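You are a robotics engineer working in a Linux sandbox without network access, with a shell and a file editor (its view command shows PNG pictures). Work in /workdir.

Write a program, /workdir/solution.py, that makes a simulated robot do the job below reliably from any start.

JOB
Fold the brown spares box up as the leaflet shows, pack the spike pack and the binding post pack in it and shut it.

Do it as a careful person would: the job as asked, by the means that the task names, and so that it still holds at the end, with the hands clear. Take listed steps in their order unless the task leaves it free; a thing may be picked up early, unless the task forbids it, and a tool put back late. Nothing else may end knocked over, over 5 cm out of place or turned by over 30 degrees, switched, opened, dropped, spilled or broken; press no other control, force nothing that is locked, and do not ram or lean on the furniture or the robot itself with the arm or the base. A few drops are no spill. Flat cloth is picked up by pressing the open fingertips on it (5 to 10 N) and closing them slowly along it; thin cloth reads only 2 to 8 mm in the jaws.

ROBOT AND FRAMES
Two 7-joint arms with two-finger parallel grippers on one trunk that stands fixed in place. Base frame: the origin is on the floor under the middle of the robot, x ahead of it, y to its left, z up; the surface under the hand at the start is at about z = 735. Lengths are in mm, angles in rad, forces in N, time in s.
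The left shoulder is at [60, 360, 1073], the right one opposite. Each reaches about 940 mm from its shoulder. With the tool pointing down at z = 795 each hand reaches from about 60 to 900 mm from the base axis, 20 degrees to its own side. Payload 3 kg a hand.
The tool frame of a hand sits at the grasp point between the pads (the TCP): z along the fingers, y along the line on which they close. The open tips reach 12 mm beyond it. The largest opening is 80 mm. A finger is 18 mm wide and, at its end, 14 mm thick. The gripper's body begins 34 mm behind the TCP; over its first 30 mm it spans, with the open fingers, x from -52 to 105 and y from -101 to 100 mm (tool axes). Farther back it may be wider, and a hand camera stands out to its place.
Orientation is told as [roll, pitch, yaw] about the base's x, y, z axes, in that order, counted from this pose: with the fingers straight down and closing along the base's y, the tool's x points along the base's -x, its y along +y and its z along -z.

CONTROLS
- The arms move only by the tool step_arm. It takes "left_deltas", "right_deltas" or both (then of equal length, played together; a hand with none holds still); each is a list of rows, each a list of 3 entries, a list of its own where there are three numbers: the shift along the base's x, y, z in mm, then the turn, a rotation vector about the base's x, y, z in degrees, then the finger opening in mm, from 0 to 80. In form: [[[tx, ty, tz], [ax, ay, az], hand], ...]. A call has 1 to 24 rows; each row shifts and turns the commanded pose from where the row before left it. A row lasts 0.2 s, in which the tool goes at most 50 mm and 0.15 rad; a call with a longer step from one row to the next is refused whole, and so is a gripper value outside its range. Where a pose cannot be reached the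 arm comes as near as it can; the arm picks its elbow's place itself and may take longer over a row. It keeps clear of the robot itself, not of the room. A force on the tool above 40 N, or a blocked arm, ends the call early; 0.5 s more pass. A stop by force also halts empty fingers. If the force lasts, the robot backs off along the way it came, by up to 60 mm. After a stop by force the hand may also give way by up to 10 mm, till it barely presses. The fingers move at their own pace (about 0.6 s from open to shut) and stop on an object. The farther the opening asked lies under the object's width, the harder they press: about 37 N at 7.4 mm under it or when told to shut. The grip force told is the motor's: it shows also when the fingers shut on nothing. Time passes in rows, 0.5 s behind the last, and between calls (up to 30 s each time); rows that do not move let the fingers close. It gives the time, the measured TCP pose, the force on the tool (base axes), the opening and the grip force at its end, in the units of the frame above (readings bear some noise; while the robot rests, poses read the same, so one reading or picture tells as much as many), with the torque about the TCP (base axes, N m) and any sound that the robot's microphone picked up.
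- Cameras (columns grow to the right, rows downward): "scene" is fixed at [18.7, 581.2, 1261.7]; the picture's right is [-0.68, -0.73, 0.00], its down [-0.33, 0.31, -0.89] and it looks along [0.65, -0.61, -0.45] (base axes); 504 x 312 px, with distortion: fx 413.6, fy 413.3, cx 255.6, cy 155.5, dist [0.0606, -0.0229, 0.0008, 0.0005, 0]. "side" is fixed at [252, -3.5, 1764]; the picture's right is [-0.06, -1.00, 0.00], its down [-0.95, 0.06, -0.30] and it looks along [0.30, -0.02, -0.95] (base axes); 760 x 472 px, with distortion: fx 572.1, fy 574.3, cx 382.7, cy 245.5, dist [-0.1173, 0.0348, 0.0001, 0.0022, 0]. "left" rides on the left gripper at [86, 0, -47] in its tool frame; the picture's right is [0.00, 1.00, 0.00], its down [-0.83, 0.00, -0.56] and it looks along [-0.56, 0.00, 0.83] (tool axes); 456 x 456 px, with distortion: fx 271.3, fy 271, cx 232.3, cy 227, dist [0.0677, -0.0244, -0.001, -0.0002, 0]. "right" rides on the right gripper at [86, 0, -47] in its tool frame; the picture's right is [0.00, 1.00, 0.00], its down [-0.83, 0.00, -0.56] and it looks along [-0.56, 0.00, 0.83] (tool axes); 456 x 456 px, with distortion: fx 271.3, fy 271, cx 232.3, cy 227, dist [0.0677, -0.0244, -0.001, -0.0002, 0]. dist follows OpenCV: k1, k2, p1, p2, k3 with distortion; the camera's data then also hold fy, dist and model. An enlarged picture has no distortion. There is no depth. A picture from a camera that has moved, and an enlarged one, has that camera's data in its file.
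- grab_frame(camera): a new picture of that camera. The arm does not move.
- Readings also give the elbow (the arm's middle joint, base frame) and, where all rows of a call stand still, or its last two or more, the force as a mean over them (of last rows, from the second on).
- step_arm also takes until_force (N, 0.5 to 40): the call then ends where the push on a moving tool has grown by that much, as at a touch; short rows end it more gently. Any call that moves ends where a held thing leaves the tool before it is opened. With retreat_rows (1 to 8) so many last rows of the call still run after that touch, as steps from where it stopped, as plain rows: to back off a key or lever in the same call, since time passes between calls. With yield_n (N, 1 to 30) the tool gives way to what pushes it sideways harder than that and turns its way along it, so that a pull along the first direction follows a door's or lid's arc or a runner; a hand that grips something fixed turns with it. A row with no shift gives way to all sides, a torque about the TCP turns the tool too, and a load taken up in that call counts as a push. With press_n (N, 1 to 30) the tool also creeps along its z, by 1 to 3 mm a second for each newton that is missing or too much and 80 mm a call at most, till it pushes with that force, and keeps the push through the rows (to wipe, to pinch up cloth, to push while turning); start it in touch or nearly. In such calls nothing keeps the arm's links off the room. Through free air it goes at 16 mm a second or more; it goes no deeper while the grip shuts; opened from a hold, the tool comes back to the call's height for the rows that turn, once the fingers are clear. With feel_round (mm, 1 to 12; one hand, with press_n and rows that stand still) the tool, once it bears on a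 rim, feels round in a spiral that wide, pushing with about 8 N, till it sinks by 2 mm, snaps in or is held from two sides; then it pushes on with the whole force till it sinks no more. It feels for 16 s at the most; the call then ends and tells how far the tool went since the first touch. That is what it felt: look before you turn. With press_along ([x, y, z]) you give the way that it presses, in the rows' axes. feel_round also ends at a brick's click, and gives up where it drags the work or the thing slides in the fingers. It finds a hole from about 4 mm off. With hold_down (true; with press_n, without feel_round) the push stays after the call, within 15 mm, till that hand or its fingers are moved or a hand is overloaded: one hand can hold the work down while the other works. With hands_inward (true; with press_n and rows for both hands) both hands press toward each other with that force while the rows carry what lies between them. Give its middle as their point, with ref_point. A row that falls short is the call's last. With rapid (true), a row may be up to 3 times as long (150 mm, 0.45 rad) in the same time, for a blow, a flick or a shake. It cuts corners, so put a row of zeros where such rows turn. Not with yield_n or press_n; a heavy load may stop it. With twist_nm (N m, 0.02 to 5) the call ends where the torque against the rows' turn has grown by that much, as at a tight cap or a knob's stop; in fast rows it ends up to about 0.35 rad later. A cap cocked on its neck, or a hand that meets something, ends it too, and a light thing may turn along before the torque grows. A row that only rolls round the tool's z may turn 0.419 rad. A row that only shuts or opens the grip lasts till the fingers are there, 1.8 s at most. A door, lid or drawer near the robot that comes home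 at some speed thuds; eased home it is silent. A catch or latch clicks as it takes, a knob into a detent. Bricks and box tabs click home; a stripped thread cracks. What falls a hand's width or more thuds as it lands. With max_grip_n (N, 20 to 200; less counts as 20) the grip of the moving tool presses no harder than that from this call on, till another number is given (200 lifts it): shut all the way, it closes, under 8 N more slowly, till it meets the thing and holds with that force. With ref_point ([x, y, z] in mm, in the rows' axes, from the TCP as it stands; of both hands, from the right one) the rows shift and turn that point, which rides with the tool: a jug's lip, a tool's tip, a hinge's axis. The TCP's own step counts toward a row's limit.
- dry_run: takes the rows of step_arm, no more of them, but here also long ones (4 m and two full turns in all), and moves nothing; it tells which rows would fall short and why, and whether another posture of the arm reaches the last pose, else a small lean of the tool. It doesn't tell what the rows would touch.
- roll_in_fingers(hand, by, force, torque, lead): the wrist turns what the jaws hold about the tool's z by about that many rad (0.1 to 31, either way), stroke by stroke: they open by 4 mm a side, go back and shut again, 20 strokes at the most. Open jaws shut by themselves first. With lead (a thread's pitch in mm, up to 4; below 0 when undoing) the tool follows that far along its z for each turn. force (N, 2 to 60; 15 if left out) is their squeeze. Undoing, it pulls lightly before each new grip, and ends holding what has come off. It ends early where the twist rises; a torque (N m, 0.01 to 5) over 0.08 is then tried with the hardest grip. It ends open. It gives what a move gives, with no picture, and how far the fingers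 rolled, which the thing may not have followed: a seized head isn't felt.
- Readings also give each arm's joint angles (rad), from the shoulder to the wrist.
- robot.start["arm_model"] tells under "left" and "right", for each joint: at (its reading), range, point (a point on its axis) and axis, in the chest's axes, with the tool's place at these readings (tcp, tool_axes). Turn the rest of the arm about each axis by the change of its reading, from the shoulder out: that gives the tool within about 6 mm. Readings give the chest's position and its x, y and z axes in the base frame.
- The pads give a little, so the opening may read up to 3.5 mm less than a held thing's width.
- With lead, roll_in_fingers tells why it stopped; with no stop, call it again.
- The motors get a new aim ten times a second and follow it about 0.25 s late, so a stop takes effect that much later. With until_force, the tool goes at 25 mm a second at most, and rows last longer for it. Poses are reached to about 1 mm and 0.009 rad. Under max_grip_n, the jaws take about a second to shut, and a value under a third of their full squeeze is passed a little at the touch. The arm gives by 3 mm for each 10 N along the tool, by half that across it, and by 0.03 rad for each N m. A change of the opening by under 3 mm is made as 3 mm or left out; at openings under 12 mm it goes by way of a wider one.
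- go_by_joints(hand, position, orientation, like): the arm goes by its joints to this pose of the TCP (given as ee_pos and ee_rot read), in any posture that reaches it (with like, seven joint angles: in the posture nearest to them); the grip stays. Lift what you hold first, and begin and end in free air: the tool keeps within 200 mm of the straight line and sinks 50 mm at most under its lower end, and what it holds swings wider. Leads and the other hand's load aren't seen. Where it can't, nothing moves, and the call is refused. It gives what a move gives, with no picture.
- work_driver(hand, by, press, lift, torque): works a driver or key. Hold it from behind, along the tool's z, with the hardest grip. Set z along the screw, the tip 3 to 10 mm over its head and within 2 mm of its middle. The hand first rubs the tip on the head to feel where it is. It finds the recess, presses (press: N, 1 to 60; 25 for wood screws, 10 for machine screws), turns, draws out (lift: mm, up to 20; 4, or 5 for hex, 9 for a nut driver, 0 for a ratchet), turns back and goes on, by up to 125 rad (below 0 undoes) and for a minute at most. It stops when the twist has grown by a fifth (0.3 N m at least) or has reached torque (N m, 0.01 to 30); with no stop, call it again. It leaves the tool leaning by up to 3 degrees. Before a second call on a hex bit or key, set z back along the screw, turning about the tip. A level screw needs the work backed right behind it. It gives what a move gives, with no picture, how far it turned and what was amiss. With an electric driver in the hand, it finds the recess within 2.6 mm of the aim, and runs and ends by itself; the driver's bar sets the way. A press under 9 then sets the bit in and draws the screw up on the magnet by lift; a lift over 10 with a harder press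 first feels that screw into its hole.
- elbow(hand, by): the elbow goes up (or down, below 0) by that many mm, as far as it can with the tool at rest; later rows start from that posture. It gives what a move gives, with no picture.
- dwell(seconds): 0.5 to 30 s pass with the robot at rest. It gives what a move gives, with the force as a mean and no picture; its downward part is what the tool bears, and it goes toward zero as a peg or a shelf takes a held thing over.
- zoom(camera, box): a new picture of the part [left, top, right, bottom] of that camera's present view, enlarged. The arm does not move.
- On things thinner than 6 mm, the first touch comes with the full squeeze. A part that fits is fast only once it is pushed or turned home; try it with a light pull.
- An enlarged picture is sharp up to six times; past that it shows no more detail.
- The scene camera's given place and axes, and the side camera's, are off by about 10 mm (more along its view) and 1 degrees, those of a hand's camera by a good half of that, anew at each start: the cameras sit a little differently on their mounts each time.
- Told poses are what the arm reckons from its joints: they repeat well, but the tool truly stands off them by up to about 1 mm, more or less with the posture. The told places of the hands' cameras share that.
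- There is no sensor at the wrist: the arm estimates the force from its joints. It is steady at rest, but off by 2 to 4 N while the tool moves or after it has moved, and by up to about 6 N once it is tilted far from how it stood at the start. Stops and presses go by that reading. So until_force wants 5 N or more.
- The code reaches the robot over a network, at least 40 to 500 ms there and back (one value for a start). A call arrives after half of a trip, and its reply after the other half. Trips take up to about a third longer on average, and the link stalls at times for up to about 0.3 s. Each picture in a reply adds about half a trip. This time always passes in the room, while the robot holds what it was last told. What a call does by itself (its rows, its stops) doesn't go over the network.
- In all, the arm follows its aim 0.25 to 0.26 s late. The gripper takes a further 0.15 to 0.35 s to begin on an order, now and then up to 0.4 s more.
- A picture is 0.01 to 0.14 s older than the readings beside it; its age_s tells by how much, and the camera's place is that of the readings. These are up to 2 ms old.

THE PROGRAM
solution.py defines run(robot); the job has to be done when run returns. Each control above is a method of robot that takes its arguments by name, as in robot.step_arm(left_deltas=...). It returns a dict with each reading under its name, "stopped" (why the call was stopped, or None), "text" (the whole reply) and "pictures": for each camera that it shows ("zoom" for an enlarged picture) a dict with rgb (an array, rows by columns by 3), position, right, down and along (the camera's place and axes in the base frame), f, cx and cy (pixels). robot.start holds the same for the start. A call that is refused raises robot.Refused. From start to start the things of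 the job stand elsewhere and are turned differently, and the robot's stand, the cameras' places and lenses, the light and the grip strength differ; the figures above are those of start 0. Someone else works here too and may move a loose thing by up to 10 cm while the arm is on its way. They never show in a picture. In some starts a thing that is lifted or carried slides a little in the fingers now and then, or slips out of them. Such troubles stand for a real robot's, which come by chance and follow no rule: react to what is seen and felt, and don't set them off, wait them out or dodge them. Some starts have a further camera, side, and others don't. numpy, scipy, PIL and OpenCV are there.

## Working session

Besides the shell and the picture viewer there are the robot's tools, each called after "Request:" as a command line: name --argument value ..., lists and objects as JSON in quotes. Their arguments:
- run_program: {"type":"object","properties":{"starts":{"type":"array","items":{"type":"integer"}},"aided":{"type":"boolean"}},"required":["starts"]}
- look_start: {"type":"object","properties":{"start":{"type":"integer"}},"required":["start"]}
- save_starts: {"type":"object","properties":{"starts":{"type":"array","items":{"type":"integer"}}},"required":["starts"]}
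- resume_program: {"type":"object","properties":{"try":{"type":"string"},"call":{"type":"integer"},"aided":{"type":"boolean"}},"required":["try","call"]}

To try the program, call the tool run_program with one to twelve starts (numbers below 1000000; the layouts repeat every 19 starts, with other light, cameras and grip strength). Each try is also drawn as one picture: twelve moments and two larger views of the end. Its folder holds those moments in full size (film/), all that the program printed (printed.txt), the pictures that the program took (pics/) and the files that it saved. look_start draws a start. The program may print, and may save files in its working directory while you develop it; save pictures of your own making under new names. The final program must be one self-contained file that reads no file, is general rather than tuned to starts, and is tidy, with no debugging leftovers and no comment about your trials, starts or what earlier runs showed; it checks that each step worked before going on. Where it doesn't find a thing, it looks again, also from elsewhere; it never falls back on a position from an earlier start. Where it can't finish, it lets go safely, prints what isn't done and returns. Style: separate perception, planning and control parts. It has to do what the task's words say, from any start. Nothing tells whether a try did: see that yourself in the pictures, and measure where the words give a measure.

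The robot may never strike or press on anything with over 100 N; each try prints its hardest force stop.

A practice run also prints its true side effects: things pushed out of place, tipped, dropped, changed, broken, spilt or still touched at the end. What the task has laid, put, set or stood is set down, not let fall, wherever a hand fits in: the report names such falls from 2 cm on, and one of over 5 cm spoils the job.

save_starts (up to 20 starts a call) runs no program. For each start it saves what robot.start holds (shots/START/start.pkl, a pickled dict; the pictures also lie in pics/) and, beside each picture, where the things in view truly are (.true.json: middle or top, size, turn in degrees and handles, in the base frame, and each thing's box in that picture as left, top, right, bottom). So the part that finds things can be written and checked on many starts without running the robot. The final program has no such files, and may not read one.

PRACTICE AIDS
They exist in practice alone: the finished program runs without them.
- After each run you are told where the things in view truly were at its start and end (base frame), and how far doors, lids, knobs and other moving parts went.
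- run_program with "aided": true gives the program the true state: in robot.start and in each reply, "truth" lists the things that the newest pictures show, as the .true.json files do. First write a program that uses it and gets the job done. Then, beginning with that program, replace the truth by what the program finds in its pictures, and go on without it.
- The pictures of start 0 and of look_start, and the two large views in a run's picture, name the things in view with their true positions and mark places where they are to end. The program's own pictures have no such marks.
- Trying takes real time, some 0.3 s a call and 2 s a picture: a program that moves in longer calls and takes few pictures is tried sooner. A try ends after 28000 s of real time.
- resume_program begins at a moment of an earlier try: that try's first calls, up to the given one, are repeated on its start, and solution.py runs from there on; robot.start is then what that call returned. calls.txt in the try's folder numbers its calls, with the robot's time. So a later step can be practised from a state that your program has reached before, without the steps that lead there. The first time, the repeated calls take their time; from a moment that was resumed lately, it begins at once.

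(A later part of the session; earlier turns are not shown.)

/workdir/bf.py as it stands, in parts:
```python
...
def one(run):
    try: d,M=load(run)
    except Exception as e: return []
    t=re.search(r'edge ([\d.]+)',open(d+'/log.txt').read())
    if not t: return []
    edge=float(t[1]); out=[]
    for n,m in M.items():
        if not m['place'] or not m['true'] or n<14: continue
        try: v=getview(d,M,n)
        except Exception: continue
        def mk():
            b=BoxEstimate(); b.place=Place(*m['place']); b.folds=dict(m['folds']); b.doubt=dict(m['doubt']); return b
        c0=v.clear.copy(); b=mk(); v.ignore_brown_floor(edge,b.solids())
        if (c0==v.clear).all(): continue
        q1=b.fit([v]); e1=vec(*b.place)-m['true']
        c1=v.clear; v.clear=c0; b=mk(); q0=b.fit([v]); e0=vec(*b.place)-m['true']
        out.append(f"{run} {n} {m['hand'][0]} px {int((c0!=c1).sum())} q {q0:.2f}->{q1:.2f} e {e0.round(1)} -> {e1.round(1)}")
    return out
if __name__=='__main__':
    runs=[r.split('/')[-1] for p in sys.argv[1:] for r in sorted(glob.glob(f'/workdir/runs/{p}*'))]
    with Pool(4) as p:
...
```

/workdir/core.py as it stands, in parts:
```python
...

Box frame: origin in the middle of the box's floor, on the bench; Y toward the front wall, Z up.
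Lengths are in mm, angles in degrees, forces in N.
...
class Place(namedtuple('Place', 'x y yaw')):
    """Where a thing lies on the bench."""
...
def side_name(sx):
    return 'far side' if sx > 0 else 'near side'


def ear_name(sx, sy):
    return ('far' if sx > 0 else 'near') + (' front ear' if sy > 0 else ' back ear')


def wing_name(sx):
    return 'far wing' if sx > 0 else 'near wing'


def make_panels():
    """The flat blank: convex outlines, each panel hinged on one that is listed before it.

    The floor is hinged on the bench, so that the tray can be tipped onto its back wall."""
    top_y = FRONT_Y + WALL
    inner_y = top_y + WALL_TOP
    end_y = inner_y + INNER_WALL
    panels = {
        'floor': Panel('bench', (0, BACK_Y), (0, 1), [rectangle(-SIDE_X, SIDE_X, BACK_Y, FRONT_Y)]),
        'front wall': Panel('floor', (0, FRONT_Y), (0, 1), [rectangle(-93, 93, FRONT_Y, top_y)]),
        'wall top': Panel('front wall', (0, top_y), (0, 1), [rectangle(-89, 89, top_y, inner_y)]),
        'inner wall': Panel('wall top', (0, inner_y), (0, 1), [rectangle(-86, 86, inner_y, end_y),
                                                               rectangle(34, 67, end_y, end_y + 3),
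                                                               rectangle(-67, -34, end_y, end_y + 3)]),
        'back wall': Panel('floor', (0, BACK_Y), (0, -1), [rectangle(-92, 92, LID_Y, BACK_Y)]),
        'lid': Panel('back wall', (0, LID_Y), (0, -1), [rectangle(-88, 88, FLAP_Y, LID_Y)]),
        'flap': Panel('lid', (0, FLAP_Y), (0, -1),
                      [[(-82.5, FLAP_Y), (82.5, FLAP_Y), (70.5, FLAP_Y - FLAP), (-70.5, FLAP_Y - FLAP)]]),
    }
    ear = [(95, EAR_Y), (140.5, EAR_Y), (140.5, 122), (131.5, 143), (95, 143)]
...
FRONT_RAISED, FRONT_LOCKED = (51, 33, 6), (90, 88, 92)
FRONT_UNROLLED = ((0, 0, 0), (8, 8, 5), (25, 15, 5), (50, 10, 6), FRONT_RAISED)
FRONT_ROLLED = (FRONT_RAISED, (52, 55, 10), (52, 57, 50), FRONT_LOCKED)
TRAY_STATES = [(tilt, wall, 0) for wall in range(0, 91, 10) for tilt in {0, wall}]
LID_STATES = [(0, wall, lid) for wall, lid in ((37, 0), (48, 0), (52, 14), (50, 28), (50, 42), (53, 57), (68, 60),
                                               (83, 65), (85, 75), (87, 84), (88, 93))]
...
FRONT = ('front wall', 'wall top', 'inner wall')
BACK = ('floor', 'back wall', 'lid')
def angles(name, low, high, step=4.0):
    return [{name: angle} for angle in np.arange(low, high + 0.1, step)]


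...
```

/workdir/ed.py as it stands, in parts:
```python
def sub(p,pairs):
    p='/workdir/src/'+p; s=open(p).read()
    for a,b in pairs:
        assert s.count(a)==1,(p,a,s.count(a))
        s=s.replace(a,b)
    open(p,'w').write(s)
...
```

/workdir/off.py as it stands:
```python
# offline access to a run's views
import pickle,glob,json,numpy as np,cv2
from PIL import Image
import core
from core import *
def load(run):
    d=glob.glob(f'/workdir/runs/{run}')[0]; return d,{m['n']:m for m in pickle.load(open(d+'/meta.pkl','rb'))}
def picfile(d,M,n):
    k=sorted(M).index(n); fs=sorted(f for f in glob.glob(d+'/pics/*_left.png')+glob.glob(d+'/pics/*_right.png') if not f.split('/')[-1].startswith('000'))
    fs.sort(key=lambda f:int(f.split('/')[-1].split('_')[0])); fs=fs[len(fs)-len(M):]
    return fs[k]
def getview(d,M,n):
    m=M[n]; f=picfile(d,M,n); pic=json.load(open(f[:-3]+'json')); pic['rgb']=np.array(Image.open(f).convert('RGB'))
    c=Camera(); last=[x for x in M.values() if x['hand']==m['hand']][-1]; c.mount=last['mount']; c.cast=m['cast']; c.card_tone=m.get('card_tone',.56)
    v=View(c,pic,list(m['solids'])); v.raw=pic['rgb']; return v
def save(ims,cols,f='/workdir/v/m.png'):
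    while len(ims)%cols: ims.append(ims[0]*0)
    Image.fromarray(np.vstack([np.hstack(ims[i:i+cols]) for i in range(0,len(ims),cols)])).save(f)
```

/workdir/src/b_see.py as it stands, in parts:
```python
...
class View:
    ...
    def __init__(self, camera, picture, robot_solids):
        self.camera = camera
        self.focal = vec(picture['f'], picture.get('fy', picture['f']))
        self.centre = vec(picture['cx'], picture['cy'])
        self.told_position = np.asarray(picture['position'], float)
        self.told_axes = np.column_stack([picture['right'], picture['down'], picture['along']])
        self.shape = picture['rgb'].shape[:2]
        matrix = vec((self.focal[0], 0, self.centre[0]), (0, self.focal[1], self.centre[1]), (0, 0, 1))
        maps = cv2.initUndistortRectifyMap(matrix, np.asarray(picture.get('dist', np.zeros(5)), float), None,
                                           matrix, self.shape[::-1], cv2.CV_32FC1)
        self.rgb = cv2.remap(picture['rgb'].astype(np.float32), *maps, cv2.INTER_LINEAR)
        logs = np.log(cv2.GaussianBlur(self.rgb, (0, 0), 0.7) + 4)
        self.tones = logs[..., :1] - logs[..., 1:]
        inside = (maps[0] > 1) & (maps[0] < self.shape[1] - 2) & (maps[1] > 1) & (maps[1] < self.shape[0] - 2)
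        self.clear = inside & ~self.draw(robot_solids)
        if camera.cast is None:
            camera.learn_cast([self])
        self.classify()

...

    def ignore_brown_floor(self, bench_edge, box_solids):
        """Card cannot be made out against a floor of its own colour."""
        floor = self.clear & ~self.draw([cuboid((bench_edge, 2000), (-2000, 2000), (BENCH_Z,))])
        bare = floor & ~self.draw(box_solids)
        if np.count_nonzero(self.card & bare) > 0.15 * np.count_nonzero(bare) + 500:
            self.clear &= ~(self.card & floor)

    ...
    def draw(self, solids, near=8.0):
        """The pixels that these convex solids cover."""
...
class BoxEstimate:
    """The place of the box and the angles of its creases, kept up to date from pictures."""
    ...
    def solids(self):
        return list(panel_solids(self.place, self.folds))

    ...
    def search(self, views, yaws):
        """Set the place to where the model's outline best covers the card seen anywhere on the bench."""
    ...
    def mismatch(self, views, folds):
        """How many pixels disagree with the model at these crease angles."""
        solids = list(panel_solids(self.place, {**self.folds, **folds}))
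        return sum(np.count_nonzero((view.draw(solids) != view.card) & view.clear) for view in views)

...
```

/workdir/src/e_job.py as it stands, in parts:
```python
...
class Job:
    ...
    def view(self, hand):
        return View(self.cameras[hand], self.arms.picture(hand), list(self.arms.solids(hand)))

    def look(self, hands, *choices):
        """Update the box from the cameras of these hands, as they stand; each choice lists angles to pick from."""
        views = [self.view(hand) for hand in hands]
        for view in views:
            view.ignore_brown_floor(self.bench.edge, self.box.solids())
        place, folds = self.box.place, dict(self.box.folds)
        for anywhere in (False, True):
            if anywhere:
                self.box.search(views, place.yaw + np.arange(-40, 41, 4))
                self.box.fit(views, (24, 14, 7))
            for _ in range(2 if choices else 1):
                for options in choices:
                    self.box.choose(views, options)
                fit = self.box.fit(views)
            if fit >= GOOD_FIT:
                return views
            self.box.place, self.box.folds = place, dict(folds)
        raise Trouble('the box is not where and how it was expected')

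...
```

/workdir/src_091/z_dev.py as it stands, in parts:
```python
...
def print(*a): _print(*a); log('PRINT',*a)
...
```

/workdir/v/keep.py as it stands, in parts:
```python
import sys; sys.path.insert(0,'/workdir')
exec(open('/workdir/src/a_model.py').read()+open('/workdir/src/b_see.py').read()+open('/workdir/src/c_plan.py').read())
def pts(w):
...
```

```bash
cd /workdir; cat > bf2.py <<'E'
from off import *
import sys,re,copy
from multiprocessing import Pool
def one(run):
    try: d,M=load(run)
    except Exception as e: return []
    t=re.search(r'edge ([\d.]+)',open(d+'/log.txt').read())
    if not t: return []
    edge=float(t[1]); out=[]; ns=sorted(M)
    for n,m in M.items():
        if not m['place'] or not m['true'] or n<14: continue
        if n-1 in M and M[n-1]['doubt']==m['doubt'] and M[n-1]['place']==m['place']: continue
        group=[n]+([n+1] if n+1 in M and M[n+1]['place']==m['place'] else [])
        D=m['doubt']; F=m['folds']; jobs=[]
        prev=M[ns[ns.index(n)-1]]
        for sx in (1,-1):
            s=side_name(sx); ears=[ear_name(sx,sy) for sy in (1,-1)]
            if D[s]==5 and F[s]==95 : jobs.append((s,[{s:a,**dict.fromkeys(ears,-20 if a>80 else 0)} for a in range(0,112,4)]))
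            for e in ears:
                if D[e]==2 and F[e]==86: jobs.append((e,[{e:a} for a in (86,-40,-20,0,20)]))
        for w in ('flap','far wing','near wing'):
            if D[w]==5 and m['hand']=='right' and round(F[w],3) in (95,57,round(57*1.035,3)): jobs.append((w,angles(w,0,120)))
        if D['back wall']==5 and D['lid']==5 and m['hand']=='left' and prev['doubt']['lid']!=5: jobs.append(('lid',[dict(zip(BACK,s)) for s in (LID_STATES if F['lid']>50 else TRAY_STATES)]))
        if D['front wall']>0 and m['hand']=='left' and (F['front wall'],F['wall top'],F['inner wall']) in (tuple(FRONT_RAISED),tuple(FRONT_LOCKED)):
            jobs.append(('front wall',[dict(zip(FRONT,s)) for s in (FRONT_ROLLED if F['front wall']>80 else FRONT_UNROLLED)]))
        for name,opts in jobs:
            vs=[getview(d,M,k) for k in group]
            b=BoxEstimate(); b.place=Place(*m['place']); b.folds=dict(F); b.doubt=dict(D)
            c0=[v.clear.copy() for v in vs]
            s0=[b.mismatch(vs,o) for o in opts]
            for v in vs: v.ignore_brown_floor(edge,b.solids())
            if all((c==v.clear).all() for c,v in zip(c0,vs)): out.append(f'{run} {n} {name.replace(" ","_")} plain {opts[np.argmin(s0)][name]:.0f} true {m["tf"].get(name,-999):.0f}'); continue
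            s1=[b.mismatch(vs,o) for o in opts]
            mg=lambda s:int(sorted(s)[1]-min(s))
            out.append(f'{run} {n} {name.replace(" ","_")} brown {opts[np.argmin(s0)][name]:.0f}({mg(s0)}) -> {opts[np.argmin(s1)][name]:.0f}({mg(s1)}) true {m["tf"].get(name,-999):.0f}')
    return out
if __name__=='__main__':
    runs=[r.split('/')[-1] for p in sys.argv[1:] for r in sorted(glob.glob(f'/workdir/runs/{p}*'))]
    with Pool(2) as p:
        for o in p.imap(one,runs):
            for l in o: print(l)
E
time python3 bf2.py 091 088 087 > v/bf2.txt; wc -l v/bf2.txt; grep brown v/bf2.txt | cut -d' ' -f3 | sort | uniq -c; for k in near_front_ear near_back_ear near_wing near_side; do echo $k; grep brown v/bf2.txt | grep $k | cut -d' ' -f1,2,5- | sed 's/_start/_/' | paste - - - ; done
```

```text
449 v/bf2.txt
     31 far_back_ear
     16 far_front_ear
     31 far_side
     28 far_wing
      9 front_wall
     21 lid
     31 near_back_ear
     21 near_front_ear
     31 near_side
     35 near_wing
near_front_ear
091_411 194 86(415) -> 86(416) true 85	091_412 151 -40(1264) -> 86(378) true 87	091_412 164 -40(1188) -> 86(378) true 87
091_412 177 -40(1162) -> 86(434) true 87	091_412 190 -40(1182) -> 86(512) true 87	091_412 203 -40(1202) -> 86(483) true 87
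091_412 216 -40(1189) -> 86(459) true 87	091_413 211 86(291) -> 86(291) true 85	091_419 167 86(305) -> 86(305) true 86
091_422 165 86(326) -> 86(326) true 86	091_424 149 86(388) -> 86(396) true 86	088_270 160 86(375) -> 86(375) true 85
088_271 166 86(282) -> 86(282) true 86	088_304 141 86(434) -> 86(434) true 84	088_310 148 86(356) -> 86(357) true 86
087_267 176 86(476) -> 86(476) true 88	087_270 182 86(379) -> 86(379) true 85	087_271 169 86(282) -> 86(282) true 86
087_273 165 86(282) -> 86(282) true 85	087_279 149 86(363) -> 86(370) true 87	087_290 137 86(438) -> 86(438) true 87
near_back_ear
091_411 162 86(0) -> 86(0) true 88	091_412 117 86(0) -> 86(0) true 88	091_413 179 86(0) -> 86(0) true 89
091_415 100 86(0) -> 86(0) true 89	091_418 136 86(0) -> 86(0) true 88	091_419 134 86(0) -> 86(0) true 90
091_422 131 86(0) -> 86(0) true 88	091_423 134 86(0) -> 86(0) true 89	091_424 116 86(0) -> 86(0) true 88
091_427 117 86(0) -> 86(0) true 89	088_269 100 86(0) -> 86(0) true 88	088_270 127 86(0) -> 86(0) true 88
088_271 134 86(0) -> 86(0) true 89	088_290 103 86(0) -> 86(0) true 88	088_304 109 86(0) -> 86(0) true 89
088_308 131 86(0) -> 86(0) true 88	088_309 134 86(0) -> 86(0) true 84	088_310 116 86(0) -> 86(0) true 89
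088_312 117 86(0) -> 86(0) true 89	088_313 117 86(0) -> 86(0) true 88	087_267 143 86(0) -> 86(0) true 88
087_269 100 86(0) -> 86(0) true 88	087_270 149 86(0) -> 86(0) true 86	087_271 135 86(0) -> 86(0) true 89
087_273 131 86(0) -> 86(0) true 89	087_275 131 86(0) -> 86(0) true 88	087_279 116 86(0) -> 86(0) true 88
087_281 117 86(0) -> 86(0) true 88	087_289 172 86(0) -> 86(0) true 89	087_290 103 86(0) -> 86(0) true 89
087_300 117 86(0) -> 86(0) true 89		
near_wing
091_411 397 100(84) -> 100(84) true 91	091_413 423 100(120) -> 100(120) true 91	091_415 267 96(211) -> 96(211) true 91
091_418 369 96(89) -> 96(89) true 92	091_419 320 100(9) -> 100(9) true 83	091_419 332 100(178) -> 100(178) true 99
091_422 337 100(148) -> 100(148) true 89	091_423 311 96(81) -> 96(81) true 91	091_424 283 96(262) -> 96(262) true 94
091_427 321 100(232) -> 100(232) true 94	088_269 264 96(8) -> 96(8) true 92	088_270 350 96(107) -> 96(107) true 95
088_271 302 100(168) -> 100(168) true 87	088_290 303 100(147) -> 100(147) true 97	088_304 270 100(165) -> 100(165) true 82
088_304 282 100(276) -> 100(276) true 98	088_308 292 100(155) -> 100(155) true 90	088_309 315 96(15) -> 96(15) true 75
088_309 331 100(204) -> 100(204) true 98	088_310 278 100(10) -> 100(10) true 77	088_310 290 104(135) -> 104(135) true 97
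088_312 318 100(54) -> 100(54) true 85	088_312 330 100(357) -> 100(357) true 98	088_313 325 96(247) -> 96(247) true 97
087_267 367 96(75) -> 96(75) true 71	087_267 379 96(44) -> 96(44) true 96	087_269 293 100(45) -> 100(45) true 92
087_273 302 96(86) -> 96(86) true 98	087_275 319 100(239) -> 100(239) true 89	087_279 281 96(27) -> 96(27) true 98
087_281 287 100(113) -> 100(113) true 87	087_289 357 100(72) -> 100(72) true 73	087_289 369 100(45) -> 100(45) true 98
087_300 281 100(191) -> 100(191) true 86	087_300 293 100(294) -> 100(294) true 99	
near_side
091_411 136 100(24) -> 100(6) true 95	091_412 91 96(6) -> 100(139) true 94	091_413 153 100(20) -> 100(20) true 95
091_415 74 100(15) -> 100(15) true 95	091_418 110 96(40) -> 96(40) true 94	091_419 108 96(12) -> 100(159) true 95
091_422 105 100(37) -> 100(37) true 95	091_423 108 96(14) -> 96(14) true 95	091_424 90 100(5) -> 100(144) true 95
091_427 91 100(19) -> 100(19) true 96	088_269 74 100(11) -> 100(11) true 95	088_270 101 100(55) -> 100(55) true 95
088_271 108 100(30) -> 100(30) true 95	088_290 77 96(10) -> 96(10) true 96	088_304 83 100(8) -> 100(8) true 94
088_308 105 96(0) -> 96(0) true 95	088_309 108 100(13) -> 100(13) true 96	088_310 90 100(21) -> 104(106) true 95
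088_312 91 100(39) -> 100(39) true 95	088_313 91 100(15) -> 100(15) true 96	087_267 117 96(35) -> 100(117) true 95
087_269 74 100(31) -> 100(31) true 95	087_270 123 96(60) -> 96(60) true 95	087_271 109 100(3) -> 100(3) true 96
087_273 105 96(19) -> 96(19) true 95	087_275 105 100(9) -> 100(9) true 96	087_279 90 100(2) -> 100(135) true 95
087_281 91 100(22) -> 100(22) true 95	087_289 146 100(57) -> 100(57) true 94	087_290 77 100(41) -> 100(41) true 96
087_300 91 100(15) -> 100(15) true 96		
real	0m16.994s
user	0m25.310s
sys	0m0.994s
```

```bash
cd /workdir; grep brown v/bf2.txt | awk '{split($5,a,"("); split($7,b,"("); if (a[1]!=b[1]) print}' | grep -v near_front_ear
python3 - <<'E'
from ed import *
sub('b_see.py',[('''    def ignore_brown_floor(self, bench_edge, box_solids):
        """Card cannot be made out against a floor of its own colour."""''','''    def doubt_brown_floor(self, bench_edge, box_solids):
        """Where the room's floor has the colour of card, what looks like card against it proves nothing."""'''),
('''            self.clear &= ~(self.card & floor)''','''            self.trusted = self.clear & ~(self.card & floor)'''),
('''        self.clear = inside & ~self.draw(robot_solids)
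''','''        self.clear = self.trusted = inside & ~self.draw(robot_solids)
'''),
('''!= view.card) & view.clear) for view''','''!= view.card) & view.trusted) for view''')])
sub('e_job.py',[('view.ignore_brown_floor','view.doubt_brown_floor')])
E
python3 build.py final; cat src/c_plan.py
```

```text
091_start412 91 near_side brown 96(6) -> 100(139) true 94
091_start419 108 near_side brown 96(12) -> 100(159) true 95
088_start310 90 near_side brown 100(21) -> 104(106) true 95
087_start267 117 near_side brown 96(35) -> 100(117) true 95
# ======================================================================== planning

Stroke = namedtuple('Stroke', 'poses step turn push rest wait guard in_air',
                    defaults=(40.0, 8.0, None, 0, 0.0, None, False))
Stroke.__doc__ = """Poses walked in one go, at most step mm and turn degrees a row.

push: the force that the tool is to put on the work; rest: still rows behind them; wait: seconds behind them;
guard: the force that ends the stroke; in_air: it ends clear of everything."""

REACH = 765.0
ROOM_TO_DRIFT = 22.0
FINGER = 15.0
CREEP_TIME = 8.0
FIRST_BEND = 35.0
PINCH_HEIGHT = 14.5
WING_Y = -208.0
WALL_HEIGHT = WALL + CARD
TRAY_LENGTH = FRONT_Y - BACK_Y + CARD


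def flight(*poses, step=40.0):
    return Stroke(poses, step, in_air=True)


def gripping(opening, rest=0, wait=0.0):
    return Stroke([Pose(grip=opening)], rest=rest, wait=wait)


def tool(point, axes, grip=None, at=(0, 0, TIP)):
    """The pose that puts this point of the tool, by default the middle between its tips, on that point."""
    return Pose(vec(*point) - axes @ vec(*at), axes, grip)


def outward(hand, lean=0.0):
    """Fingers down and closing along X; the camera, and the lean, are away from the other hand."""
    sign = -1 if hand == 'left' else 1
    return rot('x', sign * lean) @ rot('z', sign * 90) @ DOWN


def ray(angle):
    """The direction, as (inward, up), of a panel that is folded by this angle."""
    return vec(-cos(angle), sin(angle))


def outer_face(*links):
    """The spot on the outside of a chain of panels; each link is (length, fold)."""
    spot, angle = vec(0, CARD / 2), 0.0
    for length, fold in links:
        angle += fold
        spot = spot + length * ray(angle)
    return spot + CARD / 2 * ray(angle - 90)


def stretch(hand, point):
    return math.dist(SHOULDER[hand], point[:2])


class Crease(namedtuple('Crease', 'hinge inward length axes behind opening started', defaults=(14.0, 50.0, 9.0))):
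    """A crease on the bench and a hand that closes across it. Spots are (inward of the hinge, up).

    In the first bend the inner finger stands so far behind the crease. Once the panel is seen to have started
    by so many degrees, it is folded on with this opening."""

    def outer_pad(self, spot, opening, tilt=0.0):
        inward = vec(*self.inward, 0)
        turn = rot(np.cross(UP, inward), tilt)
        middle = vec(*self.hinge, spot[1]) + inward * spot[0] + turn @ inward * opening / 2
        return tool(middle, turn @ self.axes, opening)

    def inner_pad(self, spot, opening):
        return self.outer_pad((spot[0] - opening, spot[1]), opening)

    def hover(self, height=70.0):
        return self.outer_pad((-self.length - 7, height), self.length + 14)


def side_crease(sx):
    return Crease((sx * SIDE_X, 20), (-sx, 0), WALL, outward('right'), behind=11.0, opening=80.0, started=7.0)


def wing_crease(sx):
    return Crease((sx * WING_X, WING_Y), (-sx, 0), WING, outward('right'), started=11.5)


FLAP_CREASE = Crease((0, FLAP_Y), (0, 1), FLAP, DOWN)
INNER_WALL_CREASE = Crease((0, 141.5), (0, -1), 51.8, DOWN)

Hold = namedtuple('Hold', 'hand spot lean opening force')
INNER_WALL_HOLD = Hold('left', (0, 163, CARD), 5, 70, 21.0)
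EARS_HOLD = Hold('right', (0, -125, CARD), 8, 80, 18.0)
STANDING_HOLD = Hold('left', (0, -129, TRAY_LENGTH), 45, 80, 26.0)
LOOKOUT = {'left': tool((0, 140, 170), outward('left'), 80), 'right': tool((0, -225, 190), outward('right'), 80)}
HIGH_LOOKOUT = {'left': tool((0, 130, 300), outward('left'), 80), 'right': tool((0, -220, 300), outward('right'), 80)}
TRAY_LOOKOUT = tool((0, 40, 150), outward('left'), 80)
WING_LOOKOUT = tool((0, -310, 150), outward('right', 4), 80)
LID_LOOKOUT = tool((-130, 110, 150), rot('z', -45) @ rot('y', -25) @ DOWN, 80)
BEHIND_LID = tool((0, -370, 270), outward('right', 25), 72)
SEARCH_POINTS = ((420, 190), (560, 260), (560, 60), (330, 280), (330, 40), (680, 200))
SURVEY_POINTS = (((420, 190, 270), (420, -220, 270)), ((560, 120, 270), (560, -300, 270)),
                 ((330, 100, 300), (330, -320, 300)))
CALIBRATION_POSES = ((tool((-90, 150, 130), DOWN), tool((-60, -200, 150), DOWN)),
                     (tool((-40, 120, 250), outward('left')), tool((0, -150, 120), outward('right'))),
                     (tool((-40, 130, 130), outward('left')), LOOKOUT['right']))


FRONT_RAISED, FRONT_LOCKED = (51, 33, 6), (90, 88, 92)
FRONT_UNROLLED = ((0, 0, 0), (8, 8, 5), (25, 15, 5), (50, 10, 6), FRONT_RAISED)
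FRONT_ROLLED = (FRONT_RAISED, (52, 55, 10), (52, 57, 50), FRONT_LOCKED)
TRAY_STATES = [(tilt, wall, 0) for wall in range(0, 91, 10) for tilt in {0, wall}]
LID_STATES = [(0, wall, lid) for wall, lid in ((37, 0), (48, 0), (52, 14), (50, 28), (50, 42), (53, 57), (68, 60),
                                               (83, 65), (85, 75), (87, 84), (88, 93))]


def hold_pose(hold, height):
    """The open fingertips this high over the card."""
    return tool(hold.spot + (FINGER_HALF_WIDTH * sin(hold.lean) + height) * UP, outward(hold.hand, hold.lean),
                hold.opening)


def slide_poses(height):
    return {'left': tool((-35, 160, height), outward('left'), 40), 'right': tool((0, -120, height), outward('right'), 40)}


def work_place(place, edge, reaches):
    """The nearest square place at which the hands reach these points, clear of the bench's edge or well over it."""
    x = edge + (float(np.clip(510 - edge, 170, 188)) if edge <= 450 else 113)
    rows = np.arange(-400.0, 200.0, 2.0)
    excess = [max(REACH, *[stretch(hand, (x + dx, y + dy)) for hand, dx, dy in reaches]) for y in rows]
    return Place(x, float(rows[np.argmin(10 * vec(*excess) + np.abs(rows - place.y))]), 0.0)


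TRAY_REACHES = (('right', 113, 20), ('left', 110, 116), ('left', 50, 12))
LID_REACHES = (('left', 0, -128), ('right', 112, WING_Y))


def plan_first_bend(crease):
    """Lift a flat panel's edge: one pad on the edge, the other finger pressing behind the crease, and tilt.

    The grip stays as it is all the way up: fingers that move under this load jerk the edge off the pad."""
    length, opening = crease.length, crease.length + crease.behind
    crease = crease._replace(hinge=vec(*crease.hinge) + crease.inward)
    inward = vec(*crease.inward, 0)
    push = 7.5 * inward - (20 if crease.inward[0] else 18) * UP
    wrist_give = 1.3 if crease.inward[0] >= 0 else 0.6

    def beside(gap, height):
        return crease.outer_pad((-length - gap, height), opening, -2)

    def pinch(angle):
        edge = outer_face((length, angle))
        rise, run = edge[1] - CARD, crease.behind + FINGER - edge[0]
        span = math.hypot(rise, run) - FINGER
        tilt = math.degrees(math.atan2(rise, run if rise > 0 else opening))
        return Pose(crease.outer_pad(edge + (0, 0.9), span, tilt).position,
                    crease.outer_pad(edge, span, tilt + wrist_give).axes)

    top = pinch(FIRST_BEND).position
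    return [flight(beside(6, 45), beside(6, 8), step=25),
            Stroke([beside(6, 0.5), beside(0, 0.5)], 3),
            Stroke([pinch(0)], 3, push=push),
            gripping(opening - 6, rest=1),
            Stroke([pinch(angle) for angle in np.linspace(0, FIRST_BEND, 5)[1:]], 3, 2, push=push, rest=3),
            Stroke([Pose(top + 3 * UP - 2 * inward), Pose(top + 4 * UP - 12 * inward)], 4),
            gripping(min(opening + 14, 80), rest=2)]


def plan_fold(crease, now, top):
    """Sweep a bent panel over with the outer pad and keep it there, as the card springs back a good third."""
    length = crease.length

    def spot(angle):
        if angle <= 90:
            return outer_face((length - 3.5 * math.sqrt(abs(cos(angle))), angle)) - (0, 7)
        return outer_face((length - 7 - 5 * min(1.0, (angle - 90) / 60), angle))

    def pad(place, tilt=0.0):
        return crease.outer_pad(place, crease.opening, tilt)

    first = max(14.0, now - 12)
    outside = (min(spot(first)[0], outer_face((length, now))[0]) - 8, spot(first)[1] - (2 if first < 20 else 0))
    rising = [pad(spot(angle), -3) for angle in np.linspace(first, 82, 8)] if first < 82 else []
    return [flight(pad((outside[0], length + 18), -3), pad((outside[0], outside[1] + 16), -3), step=20),
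            Stroke([pad(outside, -3)] + rising, 4),
            Stroke([pad(spot(angle)) for angle in np.linspace(90, min(top, 140), 6)], 5),
            Stroke([pad(spot(angle)) for angle in np.linspace(min(top, 140), top, 4)], 0.7, wait=CREEP_TIME),
            flight(*[pad(spot(angle)) for angle in np.arange(top, 89, -12)], pad((-22, length - 9)),
                   pad((-42, length - 12)), pad((-42, length + 28)), step=9)]


def ear_pose(hand, sx, sy, inward, beyond, opening=48, height=17):
    return tool((sx * (SIDE_X - inward), sy * (84 + beyond), height), outward(hand), opening)


def plan_ear(hand, sx, sy):
    """Turn an ear in with the outer pad, then pinch it against its side with the other one.

    A back ear is pinched closer: if it stood out behind, the back wall would jam under it."""
    def at(*spots):
        return [ear_pose(hand, sx, sy, *spot) for spot in spots]

    return [flight(*at((-18, 32, 64, 80), (-18, 32, 64)), step=25),
            Stroke(at((4, 40), (42, 40), (58, 24), (62, 6)), 7),
            Stroke(at((58, 66), (-6, 66)), 15),
            Stroke(at((-6, 40), (-2, 14), (9, -2), (10, -24)), 7),
            gripping(27 if sy > 0 else 23, wait=CREEP_TIME),
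            gripping(48, rest=2),
            flight(*at((10, -10), (10, 22), (10, 22, 48, 80)), step=12)]


def side_grip_pose(x, height, grip=None):
    return tool((x, -55, height), outward('right', 18), grip)


def plan_side_grip():
    """Take the near side and bear down on it."""
    at = side_grip_pose
    return [flight(at(-95, 85, 44), at(-95, 40), step=25), Stroke([at(-SIDE_X, 28)], 8),
            gripping(16, rest=3), gripping(0, rest=5), Stroke([at(-SIDE_X, 23)], 3, rest=2)]


def front_crease(x):
    return Crease((x, FRONT_Y), (0, -1), WALL, DOWN)


def on_inner_wall(wall, top, inner, radius):
    return outer_face((WALL, wall), (WALL_TOP, top), (radius, inner))


def plan_front_wall(is_raised):
    """Ramp the front wall up by the inner wall's end, and bend the inner wall inward, well away from the other hand."""
    def pad(wall, bend, radius, tilt=0.0, x=50, short=0.0):
        spot = on_inner_wall(wall, bend / 2, bend / 2, radius) - short * ray(90 - tilt)
        return front_crease(x).outer_pad(spot, 70, -tilt)

    def low(inward, height):
        return front_crease(0).outer_pad((inward, height), 70, -3)

    under_end = [pad(wall, bend, INNER_WALL, tilt, 0, 9) for wall, bend, tilt in
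                 ((2, 20, 6), (7, 28, 15), (13, 34, 24), (20, 38, 25))]
    on_face = [pad(*args) for args in ((30, 42, 39, 25, 0), (40, 44, 38, 20, 10), (52, 46, 37, 10, 22),
                                       (62, 48, 36, 0, 32), (72, 48, 36, 0, 41), (85, 48, 36))]
    if is_raised:
        ramp = [flight(low(-104, 125), low(-104, 60), step=25), Stroke(on_face[1:], 5)]
    else:
        ramp = [flight(low(-114, 20), step=25), Stroke([low(-114, 1.5), low(-104, 1.5)], 5),
                Stroke(under_end + on_face, 5)]
    return [*ramp,
            Stroke([pad(90, bend, 36) for bend in (55, 70, 85)], 5, wait=6),
            Stroke([pad(wall, bend, 36) for wall, bend in ((80, 70), (60, 55), (40, 35))], 12),
            flight(front_crease(24).inner_pad((-75, 125), 50), step=25)]


def closing(spot, slack):
    """The inner finger on this spot of the inner wall, the outer one on the front wall."""
    return Stroke([front_crease(24).inner_pad(spot, spot[0] + slack)], 4, rest=2)


def plan_roll_over():
    """Roll the inner wall over with the inner finger till the outer one backs the front wall."""
    crease = front_crease(24)
    by_heel = [crease.inner_pad(on_inner_wall(*args) - (FINGER, 0), 50) for args in
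               ((45, 38, 7, 36), (55, 44, 8, 36), (70, 53, 9, 36), (85, 64, 11, 37), (90, 72, 13, 37))]
    return [flight(crease.inner_pad((-75, 125), 50), crease.inner_pad((-75, 72), 50), step=25),
            Stroke(by_heel + [crease.inner_pad(on_inner_wall(90, 83, 15, 23), 50)], 5),
            *[closing(on_inner_wall(90, *args), 1.5) for args in ((93.5, 16.5, 25), (100, 25, 28))]]


def plan_take_over():
    """With the inner wall rolled over already: push the front wall up and bring the inner finger over it."""
    def pad(inward, height, opening=80):
        return front_crease(24).outer_pad((inward, height), opening)

    return [flight(pad(-60, 100), pad(-60, 36), step=25),
            Stroke([pad(-36, 36), pad(-16, 42), pad(-1.5, 45), pad(-1.5, 51)], 5),
            *[Stroke([pad(-1.5, 51, opening)], 4, rest=2) for opening in (66, 54, 44, 37)]]


def plan_fold_down():
    """Close the fingers step by step on their way down, till the tabs meet the floor."""
    return [*[closing(on_inner_wall(90, 98, *args), 2.5) for args in ((26, 33), (35, 39), (46, 42), (55, 42))],
            *[Stroke([wall_pinch(PINCH_HEIGHT, opening, 0, opening)], 4, rest=3) for opening in (22, 17, 12)]]


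def wall_pinch(height, span=10.0, tilt=1.0, grip=0.0):
    """The outer pad on the front wall, with the fingers this far apart."""
    return front_crease(24).outer_pad((-1.5, height), span, tilt)._replace(grip=grip)


def plan_tab_nudge(span):
    """Grip anew and rock outward: that lifts the tabs off the floor, and the walls close by a few mm."""
    return [Stroke([wall_pinch(PINCH_HEIGHT, span, -3, span + 3)], 4, rest=2),
            Stroke([wall_pinch(PINCH_HEIGHT, span, 3, span + 3)], 4, 4),
            gripping(0, rest=4),
            Stroke([wall_pinch(PINCH_HEIGHT + 1, span - closed, tilt) for closed, tilt in ((1, -1), (3, -6))], 4, 2, rest=4)]


def plan_tab_push():
    return [Stroke([wall_pinch(PINCH_HEIGHT, 10, tilt)], 4, 2, rest=3) for tilt in (-2, 3)] + [
        Stroke([wall_pinch(height)], 2, rest=3) for height in (11, 8, 5, 2, -1)]


def plan_front_grip(height=32.0):
    """Take the front wall, above any pack that lies beside it."""
    return [flight(wall_pinch(62, grip=44), step=25), Stroke([wall_pinch(height, grip=44)], 8, guard=14),
            gripping(16, rest=3), gripping(0, rest=4), Stroke([wall_pinch(height)], push=-20 * UP, step=3, rest=2)]


def seating_pose(height):
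    return tool((0, EAR_Y, height), DOWN, 0)


def tray_pose(tilt, height=20.0, grip=None):
    """Across the front wall, at this height over the floor, with the tray tipped about the back wall's crease."""
    turn, hinge = rot('x', tilt), vec(0, BACK_Y, CARD / 2)
    return tool(hinge + turn @ (vec(0, EAR_Y, height) - hinge), turn @ DOWN, grip)


def plan_tray_grip(tilt):
    return [flight(tray_pose(tilt, 65, 44), step=25), Stroke([tray_pose(tilt)], 8, guard=14),
            gripping(16, rest=2), gripping(0, rest=2)]


def plan_tipping(tilt, goal):
    """Turn the tray about the back wall's crease; the bench keeps the back wall and the lid level."""
    return [Stroke([tray_pose(tilt)], 6, 1),
            Stroke([tray_pose(angle) for angle in np.linspace(tilt, goal, 16)[1:]], 10, 3.1, rest=2)]


def on_lid(wall, lid, radius=LID):
    """A point in the middle of the lid's outside."""
    inward, up = outer_face((BACK_Y - LID_Y, wall), (radius, lid))
    return vec(0, BACK_Y + inward, up)


def wall_top_pose(height, lean=30.0):
    return tool((0, 92, height), outward('left', lean), 40, at=(FINGER_HALF_WIDTH, 0, TIP))


def plan_wall_top_hold():
    return [flight(wall_top_pose(110), wall_top_pose(60), step=25), Stroke([wall_top_pose(48)], 3)]


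def lid_push(point, tilt, overlap=0.0, yaw=85.0, edge=FINGER_HALF_WIDTH):
    """One finger of the open hand on this point of the lid, with the other one a little off the lid."""
    axes = rot('x', tilt) @ rot('z', yaw) @ rot('x', -4) @ DOWN
    return tool(point, axes, 72, at=(-edge, (72 + FINGER) / 2, TIP - overlap))


def plan_lid_raise():
    """Push the lid from behind till the back wall stands."""
    by_end = [lid_push(on_lid(wall, lid, 162), lean, 12) for wall, lid, lean in
              ((16, 10, 45), (23, 14, 41), (33, 17, 33), (46, 21, 23))]
    by_face = [lid_push(on_lid(*args), 15) for args in ((55, 25, 148), (68, 28, 140), (80, 30, 125), (90, 35, 110))]
    return [flight(lid_push((0, -340, 200), 30), lid_push((0, -312, 92), 45, 12), step=25),
            Stroke(by_end + by_face, 10)]


def near_hinge(angle, yaw=85.0, edge=FINGER_HALF_WIDTH):
    return lid_push(on_lid(89.5, angle - 89.5, 67 + edge), 22, 0, yaw, edge)


def plan_lid_takeover():
    """Slide down the lid to near its hinge, while the box still has its stop."""
    return [Stroke([near_hinge(128)], 5, 3)]


def plan_lid_lowering():
    """Bring the lid down till its wings are in, and turn the hand about its fingertip, as sliding drags the box."""
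    return [Stroke([near_hinge(angle) for angle in range(134, 159, 6)], 5),
            Stroke([near_hinge(158, yaw, 0) for yaw in np.linspace(85, 0, 12)], 8, rest=1, in_air=True)]


def straddle(tilt, y=-89.5, height=44.0):
    """One finger backs the back wall; the other, on the lid, sets how far it is down."""
    return tool((0, y, height), rot('x', tilt) @ DOWN, 72, at=(0, -36, TIP))


def flap_push(y, height, lean):
    return tool((0, y, height), outward('left', lean), 40, at=(-FINGER_HALF_WIDTH, 0, TIP))


def plan_flap_sweep(tilt):
    """The right hand sets the lid's height; the left one sweeps the flap's tip behind the front wall."""
    sweep = [flap_push(*args) for args in ((100, 66, 0), (92, 64, 3), (84, 62, 8), (78, 61, 12), (73, 61, 12))]
    return [('right', [Stroke([straddle(29, -95, 43), straddle(29), straddle(tilt)], 3, 3)]),
            ('left', [flight(flap_push(118, 110, 0), flap_push(112, 68, 0), step=25), Stroke(sweep, 3)])]


def plan_tucking():
    """The right hand lets the lid down, and the left one leaves the flap once its tip is behind the front wall."""
    return [('right', [Stroke([straddle(tilt)], turn=2) for tilt in (21, 17)]),
            ('left', [Stroke([flap_push(90, 64, 12)], 6)]),
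            ('right', [Stroke([straddle(tilt)], turn=2) for tilt in (13, 9, 6)]),
            ('left', [flight(flap_push(130, 130, 12), step=30)]),
            ('right', [flight(straddle(6, -96, 52), step=4), flight(straddle(6, -96, 150))])]


def spot_in_box(others):
    """The corner of the floor that lies farthest from the packs that are in the box."""
    spots = [vec(x, y, 0) for y in (20, -31) for x in (31, -31)]
    return max(spots, key=lambda spot: min((math.dist(spot, other) for other in others), default=0))


def leaves_room_for_lid(points):
    """Whether these points lie inside of where the wings and the flap come down."""
    return bool(np.all(np.abs(points[:, :2] - (0, -6)) < (80, 76)))


def pack_pose(place, height, grip=None):
    """The left hand across a pack at this place. It leans toward its shoulder where the pack is far from it."""
    away = vec(*place[:2]) - SHOULDER['left']
    lean = rot((away[1], -away[0], 0), float(np.clip((np.linalg.norm(away) - REACH) / 4.5, 0, 22)))
    return tool((place.x, place.y, height), lean @ rot('z', place.yaw) @ DOWN, grip)


def pack_opening(name):
    return PACK_SIZE[name][1] + 26


def grasp_height(place, opening):
    """How high the middle of the tips has to stay for the lower finger to clear the bench."""
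    rise = np.abs(pack_pose(place, 0).axes[2, :2]) @ (FINGER_HALF_WIDTH, opening / 2 + FINGER)
    return float(np.clip(rise + 1.5, 6, 15))


def facing_robot(place):
    """Of the two ways to name a pack's turn, the one with which the camera is toward the robot or the left."""
    return place._replace(yaw=wrap(place.yaw + 30, 180) - 30)


def gap_to(area, points):
    """How far these points stay outside a rectangle (half width, from, to); below 0 inside."""
    half, low, high = area
    return np.maximum(np.abs(points[..., 0]) - half, np.maximum(low - points[..., 1], points[..., 1] - high)).min(axis=-1)


BLANK_AREAS = ((155, -355, 155), (105, -355, 208))
FOLDING_AREAS = ((178, -380, 172), (105, -380, 232))
TRAY_AREA = (130, -380, 128)
TRAY_WALLS = (SIDE_X + CARD, BACK_Y - CARD, FRONT_Y + CARD)


def room_needed(now, tray_place, lid_place):
    """The areas, each with its frame, that the card and the fingers will pass over."""
    shares = np.linspace(0, 1, 6)
    return ([(now.toward(tray_place, share), area) for share in shares for area in BLANK_AREAS]
            + [(tray_place, area) for area in FOLDING_AREAS]
            + [(tray_place.toward(lid_place, share), TRAY_AREA) for share in shares])


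def pack_rim(name, place):
    length, width, _ = PACK_SIZE[name]
    return place.to_base(cuboid(np.linspace(-length / 2, length / 2, 4), (-width / 2, 0, width / 2), (0,)))


def room_left(rims, needed):
    return np.min([gap_to(area, frame.from_base(rims)) for frame, area in needed], axis=0)


def place_clear_of(name, place, tray):
    """Where to draw the tray if its wall is in the way of the fingers round a pack on the bench; else None."""
    half = pack_opening(name) / 2 + 2 * FINGER
    fingers = place.to_base(cuboid((-13, 13), np.linspace(-half, half, 7), (0,)))

    def gap(other):
        return gap_to(TRAY_WALLS, other.from_base(fingers))

    places = (tray._replace(y=tray.y - way) for way in range(10, 111, 10))
    return None if gap(tray) > 0 else next((other for other in places if gap(other) > 10), None)


def parking_place(name, place, needed, bench, others, farthest):
    """The nearest place for a pack that is out of the way, within reach, and with room for the hand round it."""
    places = [Place(x, y, yaw) for x in np.arange(bench.edge + 60, farthest, 12.0)
              for y in np.arange(-100.0, 460.0, 12.0) for yaw in (0.0, -90.0)]
    centres = vec(*[p[:2] for p in places])
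    margins = [room_left(np.array([pack_rim(name, p) for p in places]), needed) - 18,
               REACH - 15 - np.linalg.norm(centres - SHOULDER['left'], axis=1),
               bench.room(centres) - 125,
               *[np.linalg.norm(centres - other[:2], axis=1) - 115 for other in others]]
    cost = np.linalg.norm(centres - place[:2], axis=1) - 20 * np.minimum(margins, 0).sum(axis=0)
    return places[int(np.argmin(cost))]
```

```bash
cd /workdir; cat src/d_ctl.py
```

```text
# ======================================================================== control

GRIP_LIMIT = 21.0
GIVE = 0.40
HAND_SPACING = 250.0
PARKING = {'left': (430.0, 470.0, 1020.0), 'right': (430.0, -470.0, 1020.0)}


class Trouble(Exception):
    """A move was stopped, or a step did not give what it should."""


class Touch(Trouble):
    """A guarded move has met something."""


class Cramped(Trouble):
    """An arm does not get to a pose from the posture that the arms are in."""


class Arms:
    """Plays strokes as rows and keeps track of what the arms were told."""

    def __init__(self, robot):
        self.robot = robot
        self.reading = robot.start
        self.aim = {hand: Pose(grip=float(np.clip(round(self.opening(hand)), 0, 80))) for hand in HANDS}
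        self.anchor(*HANDS)

    def pose(self, hand):
        axes = Rotation.from_euler('xyz', self.reading[hand + '_ee_rot']).as_matrix() @ DOWN
        return Pose(vec(*self.reading[hand + '_ee_pos']), axes)

    def force(self, hand):
        return vec(*self.reading[hand + '_force'])

    def opening(self, hand):
        return self.reading[hand + '_opening']

    def anchor(self, *hands):
        """Count further moves from the measured pose: right in free air, and after a stop."""
        for hand in hands:
            self.aim[hand] = self.pose(hand)._replace(grip=self.aim[hand].grip)

    def wait(self, seconds):
        self.reading = self.robot.dwell(seconds=seconds)

    def stages(self, paths, step, turn):
        """Cut the hands' paths, which are walked side by side, into poses one row apart."""
        last = {hand: self.aim[hand] for hand in paths}
        stages = []
        for poses in zip(*paths.values()):
            legs = {}
            for hand, pose in zip(paths, poses):
                start = last[hand]
                last[hand] = Pose(*(old if new is None else new for old, new in zip(start, pose)))
                legs[hand] = (start, last[hand].position - start.position,
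                              Rotation.from_matrix(last[hand].axes @ start.axes.T).as_rotvec())
            count = max(max(math.ceil(np.linalg.norm(shift) / step), math.ceil(math.degrees(np.linalg.norm(spin)) / turn))
                        for _, shift, spin in legs.values())
            for share in np.linspace(0, 1, max(count, 1) + 1)[1:]:
                stages.append({hand: Pose(start.position + share * shift, cv2.Rodrigues(share * spin)[0] @ start.axes,
                                          last[hand].grip) for hand, (start, shift, spin) in legs.items()})
        return stages

    def play(self, stages, guard):
        arguments = {'until_force': guard} if guard else {}
        for stage in stages:
            for hand, pose in stage.items():
                spin = Rotation.from_matrix(pose.axes @ self.aim[hand].axes.T).as_rotvec(degrees=True)
                arguments.setdefault(hand + '_deltas', []).append(
                    [(pose.position - self.aim[hand].position).tolist(), spin.tolist(), float(np.clip(pose.grip, 0, 80))])
                self.aim[hand] = pose
        self.reading = self.robot.step_arm(max_grip_n=GRIP_LIMIT, **arguments)
        return self.reading['stopped'] or ('out of reach' if 'out of reach' in self.reading['text'] else None)

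    def move(self, paths, step=40.0, turn=8.0, guard=None):
        """Walk paths in the base frame. Card that slips off a finger stops a call; the move then goes on."""
        stages = self.stages(paths, step, turn)
        for _ in range(6):
            stopped = None
            while stages and not (stopped := self.play(stages[:24], guard)):
                stages = stages[24:]
            if not stopped:
                return
            if stopped == 'out of reach':
                self.anchor(*paths)
                if all(math.dist(pose.position, self.aim[hand].position) < 15 for hand, pose in stages[-1].items()):
                    return
                raise Cramped('the arm does not get there')
            idle = {hand: self.aim[hand] for hand in HANDS if hand not in paths}
            self.anchor(*HANDS)
            if 'left the tool' not in stopped:
                raise (Touch if guard else Trouble)(stopped)
            row = re.search(r'stopped in row (\d+)', self.reading['text'])
            stages = [{**idle, **stage} for stage in stages[min(int(row.group(1)) if row else 1, len(stages)) - 1:]]
            stages[:1] = self.stages({hand: [pose] for hand, pose in stages[0].items()}, step, turn)
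        raise Trouble('the move was stopped again and again')

    @staticmethod
    def pushing(hand, pose, force):
        """The aim with which the tool pushes with this force at this pose: it lies deeper by what the arm gives."""
        out = vec(*(pose.position[:2] - SHOULDER[hand]), 0)
        length = np.linalg.norm(out)
        frame = np.column_stack([out / length, np.cross(UP, out / length), UP])
        give = vec((0.39, 0, 0.126), (0, 0.5, 0), (0.126, 0, 0.08 + 0.00068 * max(length, 460)))
        return pose._replace(position=pose.position + frame @ give @ frame.T @ force)

    def follow(self, hand, place, strokes):
        """Play strokes that are planned in the frame of this place."""
        for stroke in strokes:
            poses = [place.carry(pose) for pose in stroke.poses]
            if stroke.push is not None:
                poses = [self.pushing(hand, pose, place.axes @ stroke.push) for pose in poses]
            self.move({hand: poses + [Pose()] * stroke.rest}, stroke.step, stroke.turn, stroke.guard)
            if stroke.wait:
                self.wait(stroke.wait)
            if stroke.in_air:
                self.anchor(hand)

    def fly(self, place, poses):
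        """Both hands, or one, through free air."""
        self.move({hand: [place.carry(pose)] for hand, pose in poses.items()})
        self.anchor(*poses)

    def shift(self, hand, offset, step=3.0):
        self.move({hand: [Pose(self.aim[hand].position + offset), Pose(), Pose()]}, step)

    def rise(self, hand, height):
        """Straight up, till the fingertips are at least this high over the bench."""
        position = self.aim[hand].position
        if position[2] < BENCH_Z + TIP + height:
            self.move({hand: [Pose(vec(*position[:2], BENCH_Z + TIP + height))]}, 25)
            self.anchor(hand)

    def withdraw(self, hand, distance):
        """Back along the fingers."""
        aim = self.aim[hand]
        self.move({hand: [Pose(aim.position - distance * aim.axes[:, 2])]}, 10)
        self.anchor(hand)

    def make_room(self):
        """The left hand goes to its side till both hands can turn freely."""
        left, right = (self.aim[hand].position for hand in HANDS)
        if left[1] < right[1] + HAND_SPACING:
            self.move({'left': [Pose(vec(left[0], right[1] + HAND_SPACING, left[2]))]}, 25)
            self.anchor('left')

    def lift_elbow(self, hand):
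        """Put an elbow that has drifted in toward the other arm back up."""
        out = vec(*(self.aim[hand].position[:2] - SHOULDER[hand]), 0)
        inward = np.cross(UP, out / np.linalg.norm(out)) * (-1 if hand == 'left' else 1)
        if (vec(*self.reading[hand + '_elbow']) - vec(*SHOULDER[hand], 0)) @ inward > 50:
            self.reading = self.robot.elbow(hand=hand, by=150)
            self.anchor(hand)

    def is_twisted(self, hand):
        """Whether the shoulder has gone over to its other posture, in which it soon meets its limits."""
        joints = self.reading[hand + '_joint angles']
        return abs(joints[2]) > (1.2 if joints[1] < 0 else 1.6)

    def park(self, hand):
        """Take a hand aside and give its arm the plain posture, with the elbow up."""
        position = PARKING[hand]
        turn = math.atan2(position[1] - SHOULDER[hand][1], position[0] - SHOULDER[hand][0])
        self.rise(hand, 150)
        self.move({hand: [Pose(vec(*position), DOWN)]})
        with suppress(self.robot.Refused):
            self.reading = self.robot.go_by_joints(hand=hand, position=list(position), orientation=[0, 0, 0],
                                                   like=[turn, -0.3, 0, 2.5, 0, 1.0, turn])
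        self.anchor(hand)

    def lower(self, hand, height):
        """Straight down, till the hand meets something or the fingertips are this high over the bench."""
        with suppress(Touch):
            self.move({hand: [Pose(vec(*self.aim[hand].position[:2], BENCH_Z + TIP + height))]}, 5, guard=9)

    def open_up(self, hand):
        """Take the push off the hand, then open its fingers clear of what they held."""
        opened = Pose(grip=max(self.aim[hand].grip, self.opening(hand) + 24))
        self.move({hand: [Pose(self.pose(hand).position), Pose(), opened] + [Pose()] * 3}, 5)

    def bear_down(self, hand, place, pose, force):
        """From just above, press on what lies at this pose, and trim the push by feel."""
        unloaded = self.force(hand)[2]
        self.follow(hand, place, [Stroke([pose], 3, push=-force * UP, rest=2)])
        for _ in range(2):
            missing = force - (self.force(hand)[2] - unloaded)
            if abs(missing) < 2.5:
                return
            self.shift(hand, -UP * np.clip(GIVE * missing, -4, 4))
        if self.force(hand)[2] - unloaded < force / 2:
            raise Trouble('the hand found nothing to press on')

    def solids(self, seen_from):
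        for hand in HANDS:
            pose = self.pose(hand)
            for solid in hand_solids(self.opening(hand), hand != seen_from):
                yield solid @ pose.axes.T + pose.position

    def picture(self, hand):
        return self.robot.grab_frame(camera=hand)['pictures'][hand]
```

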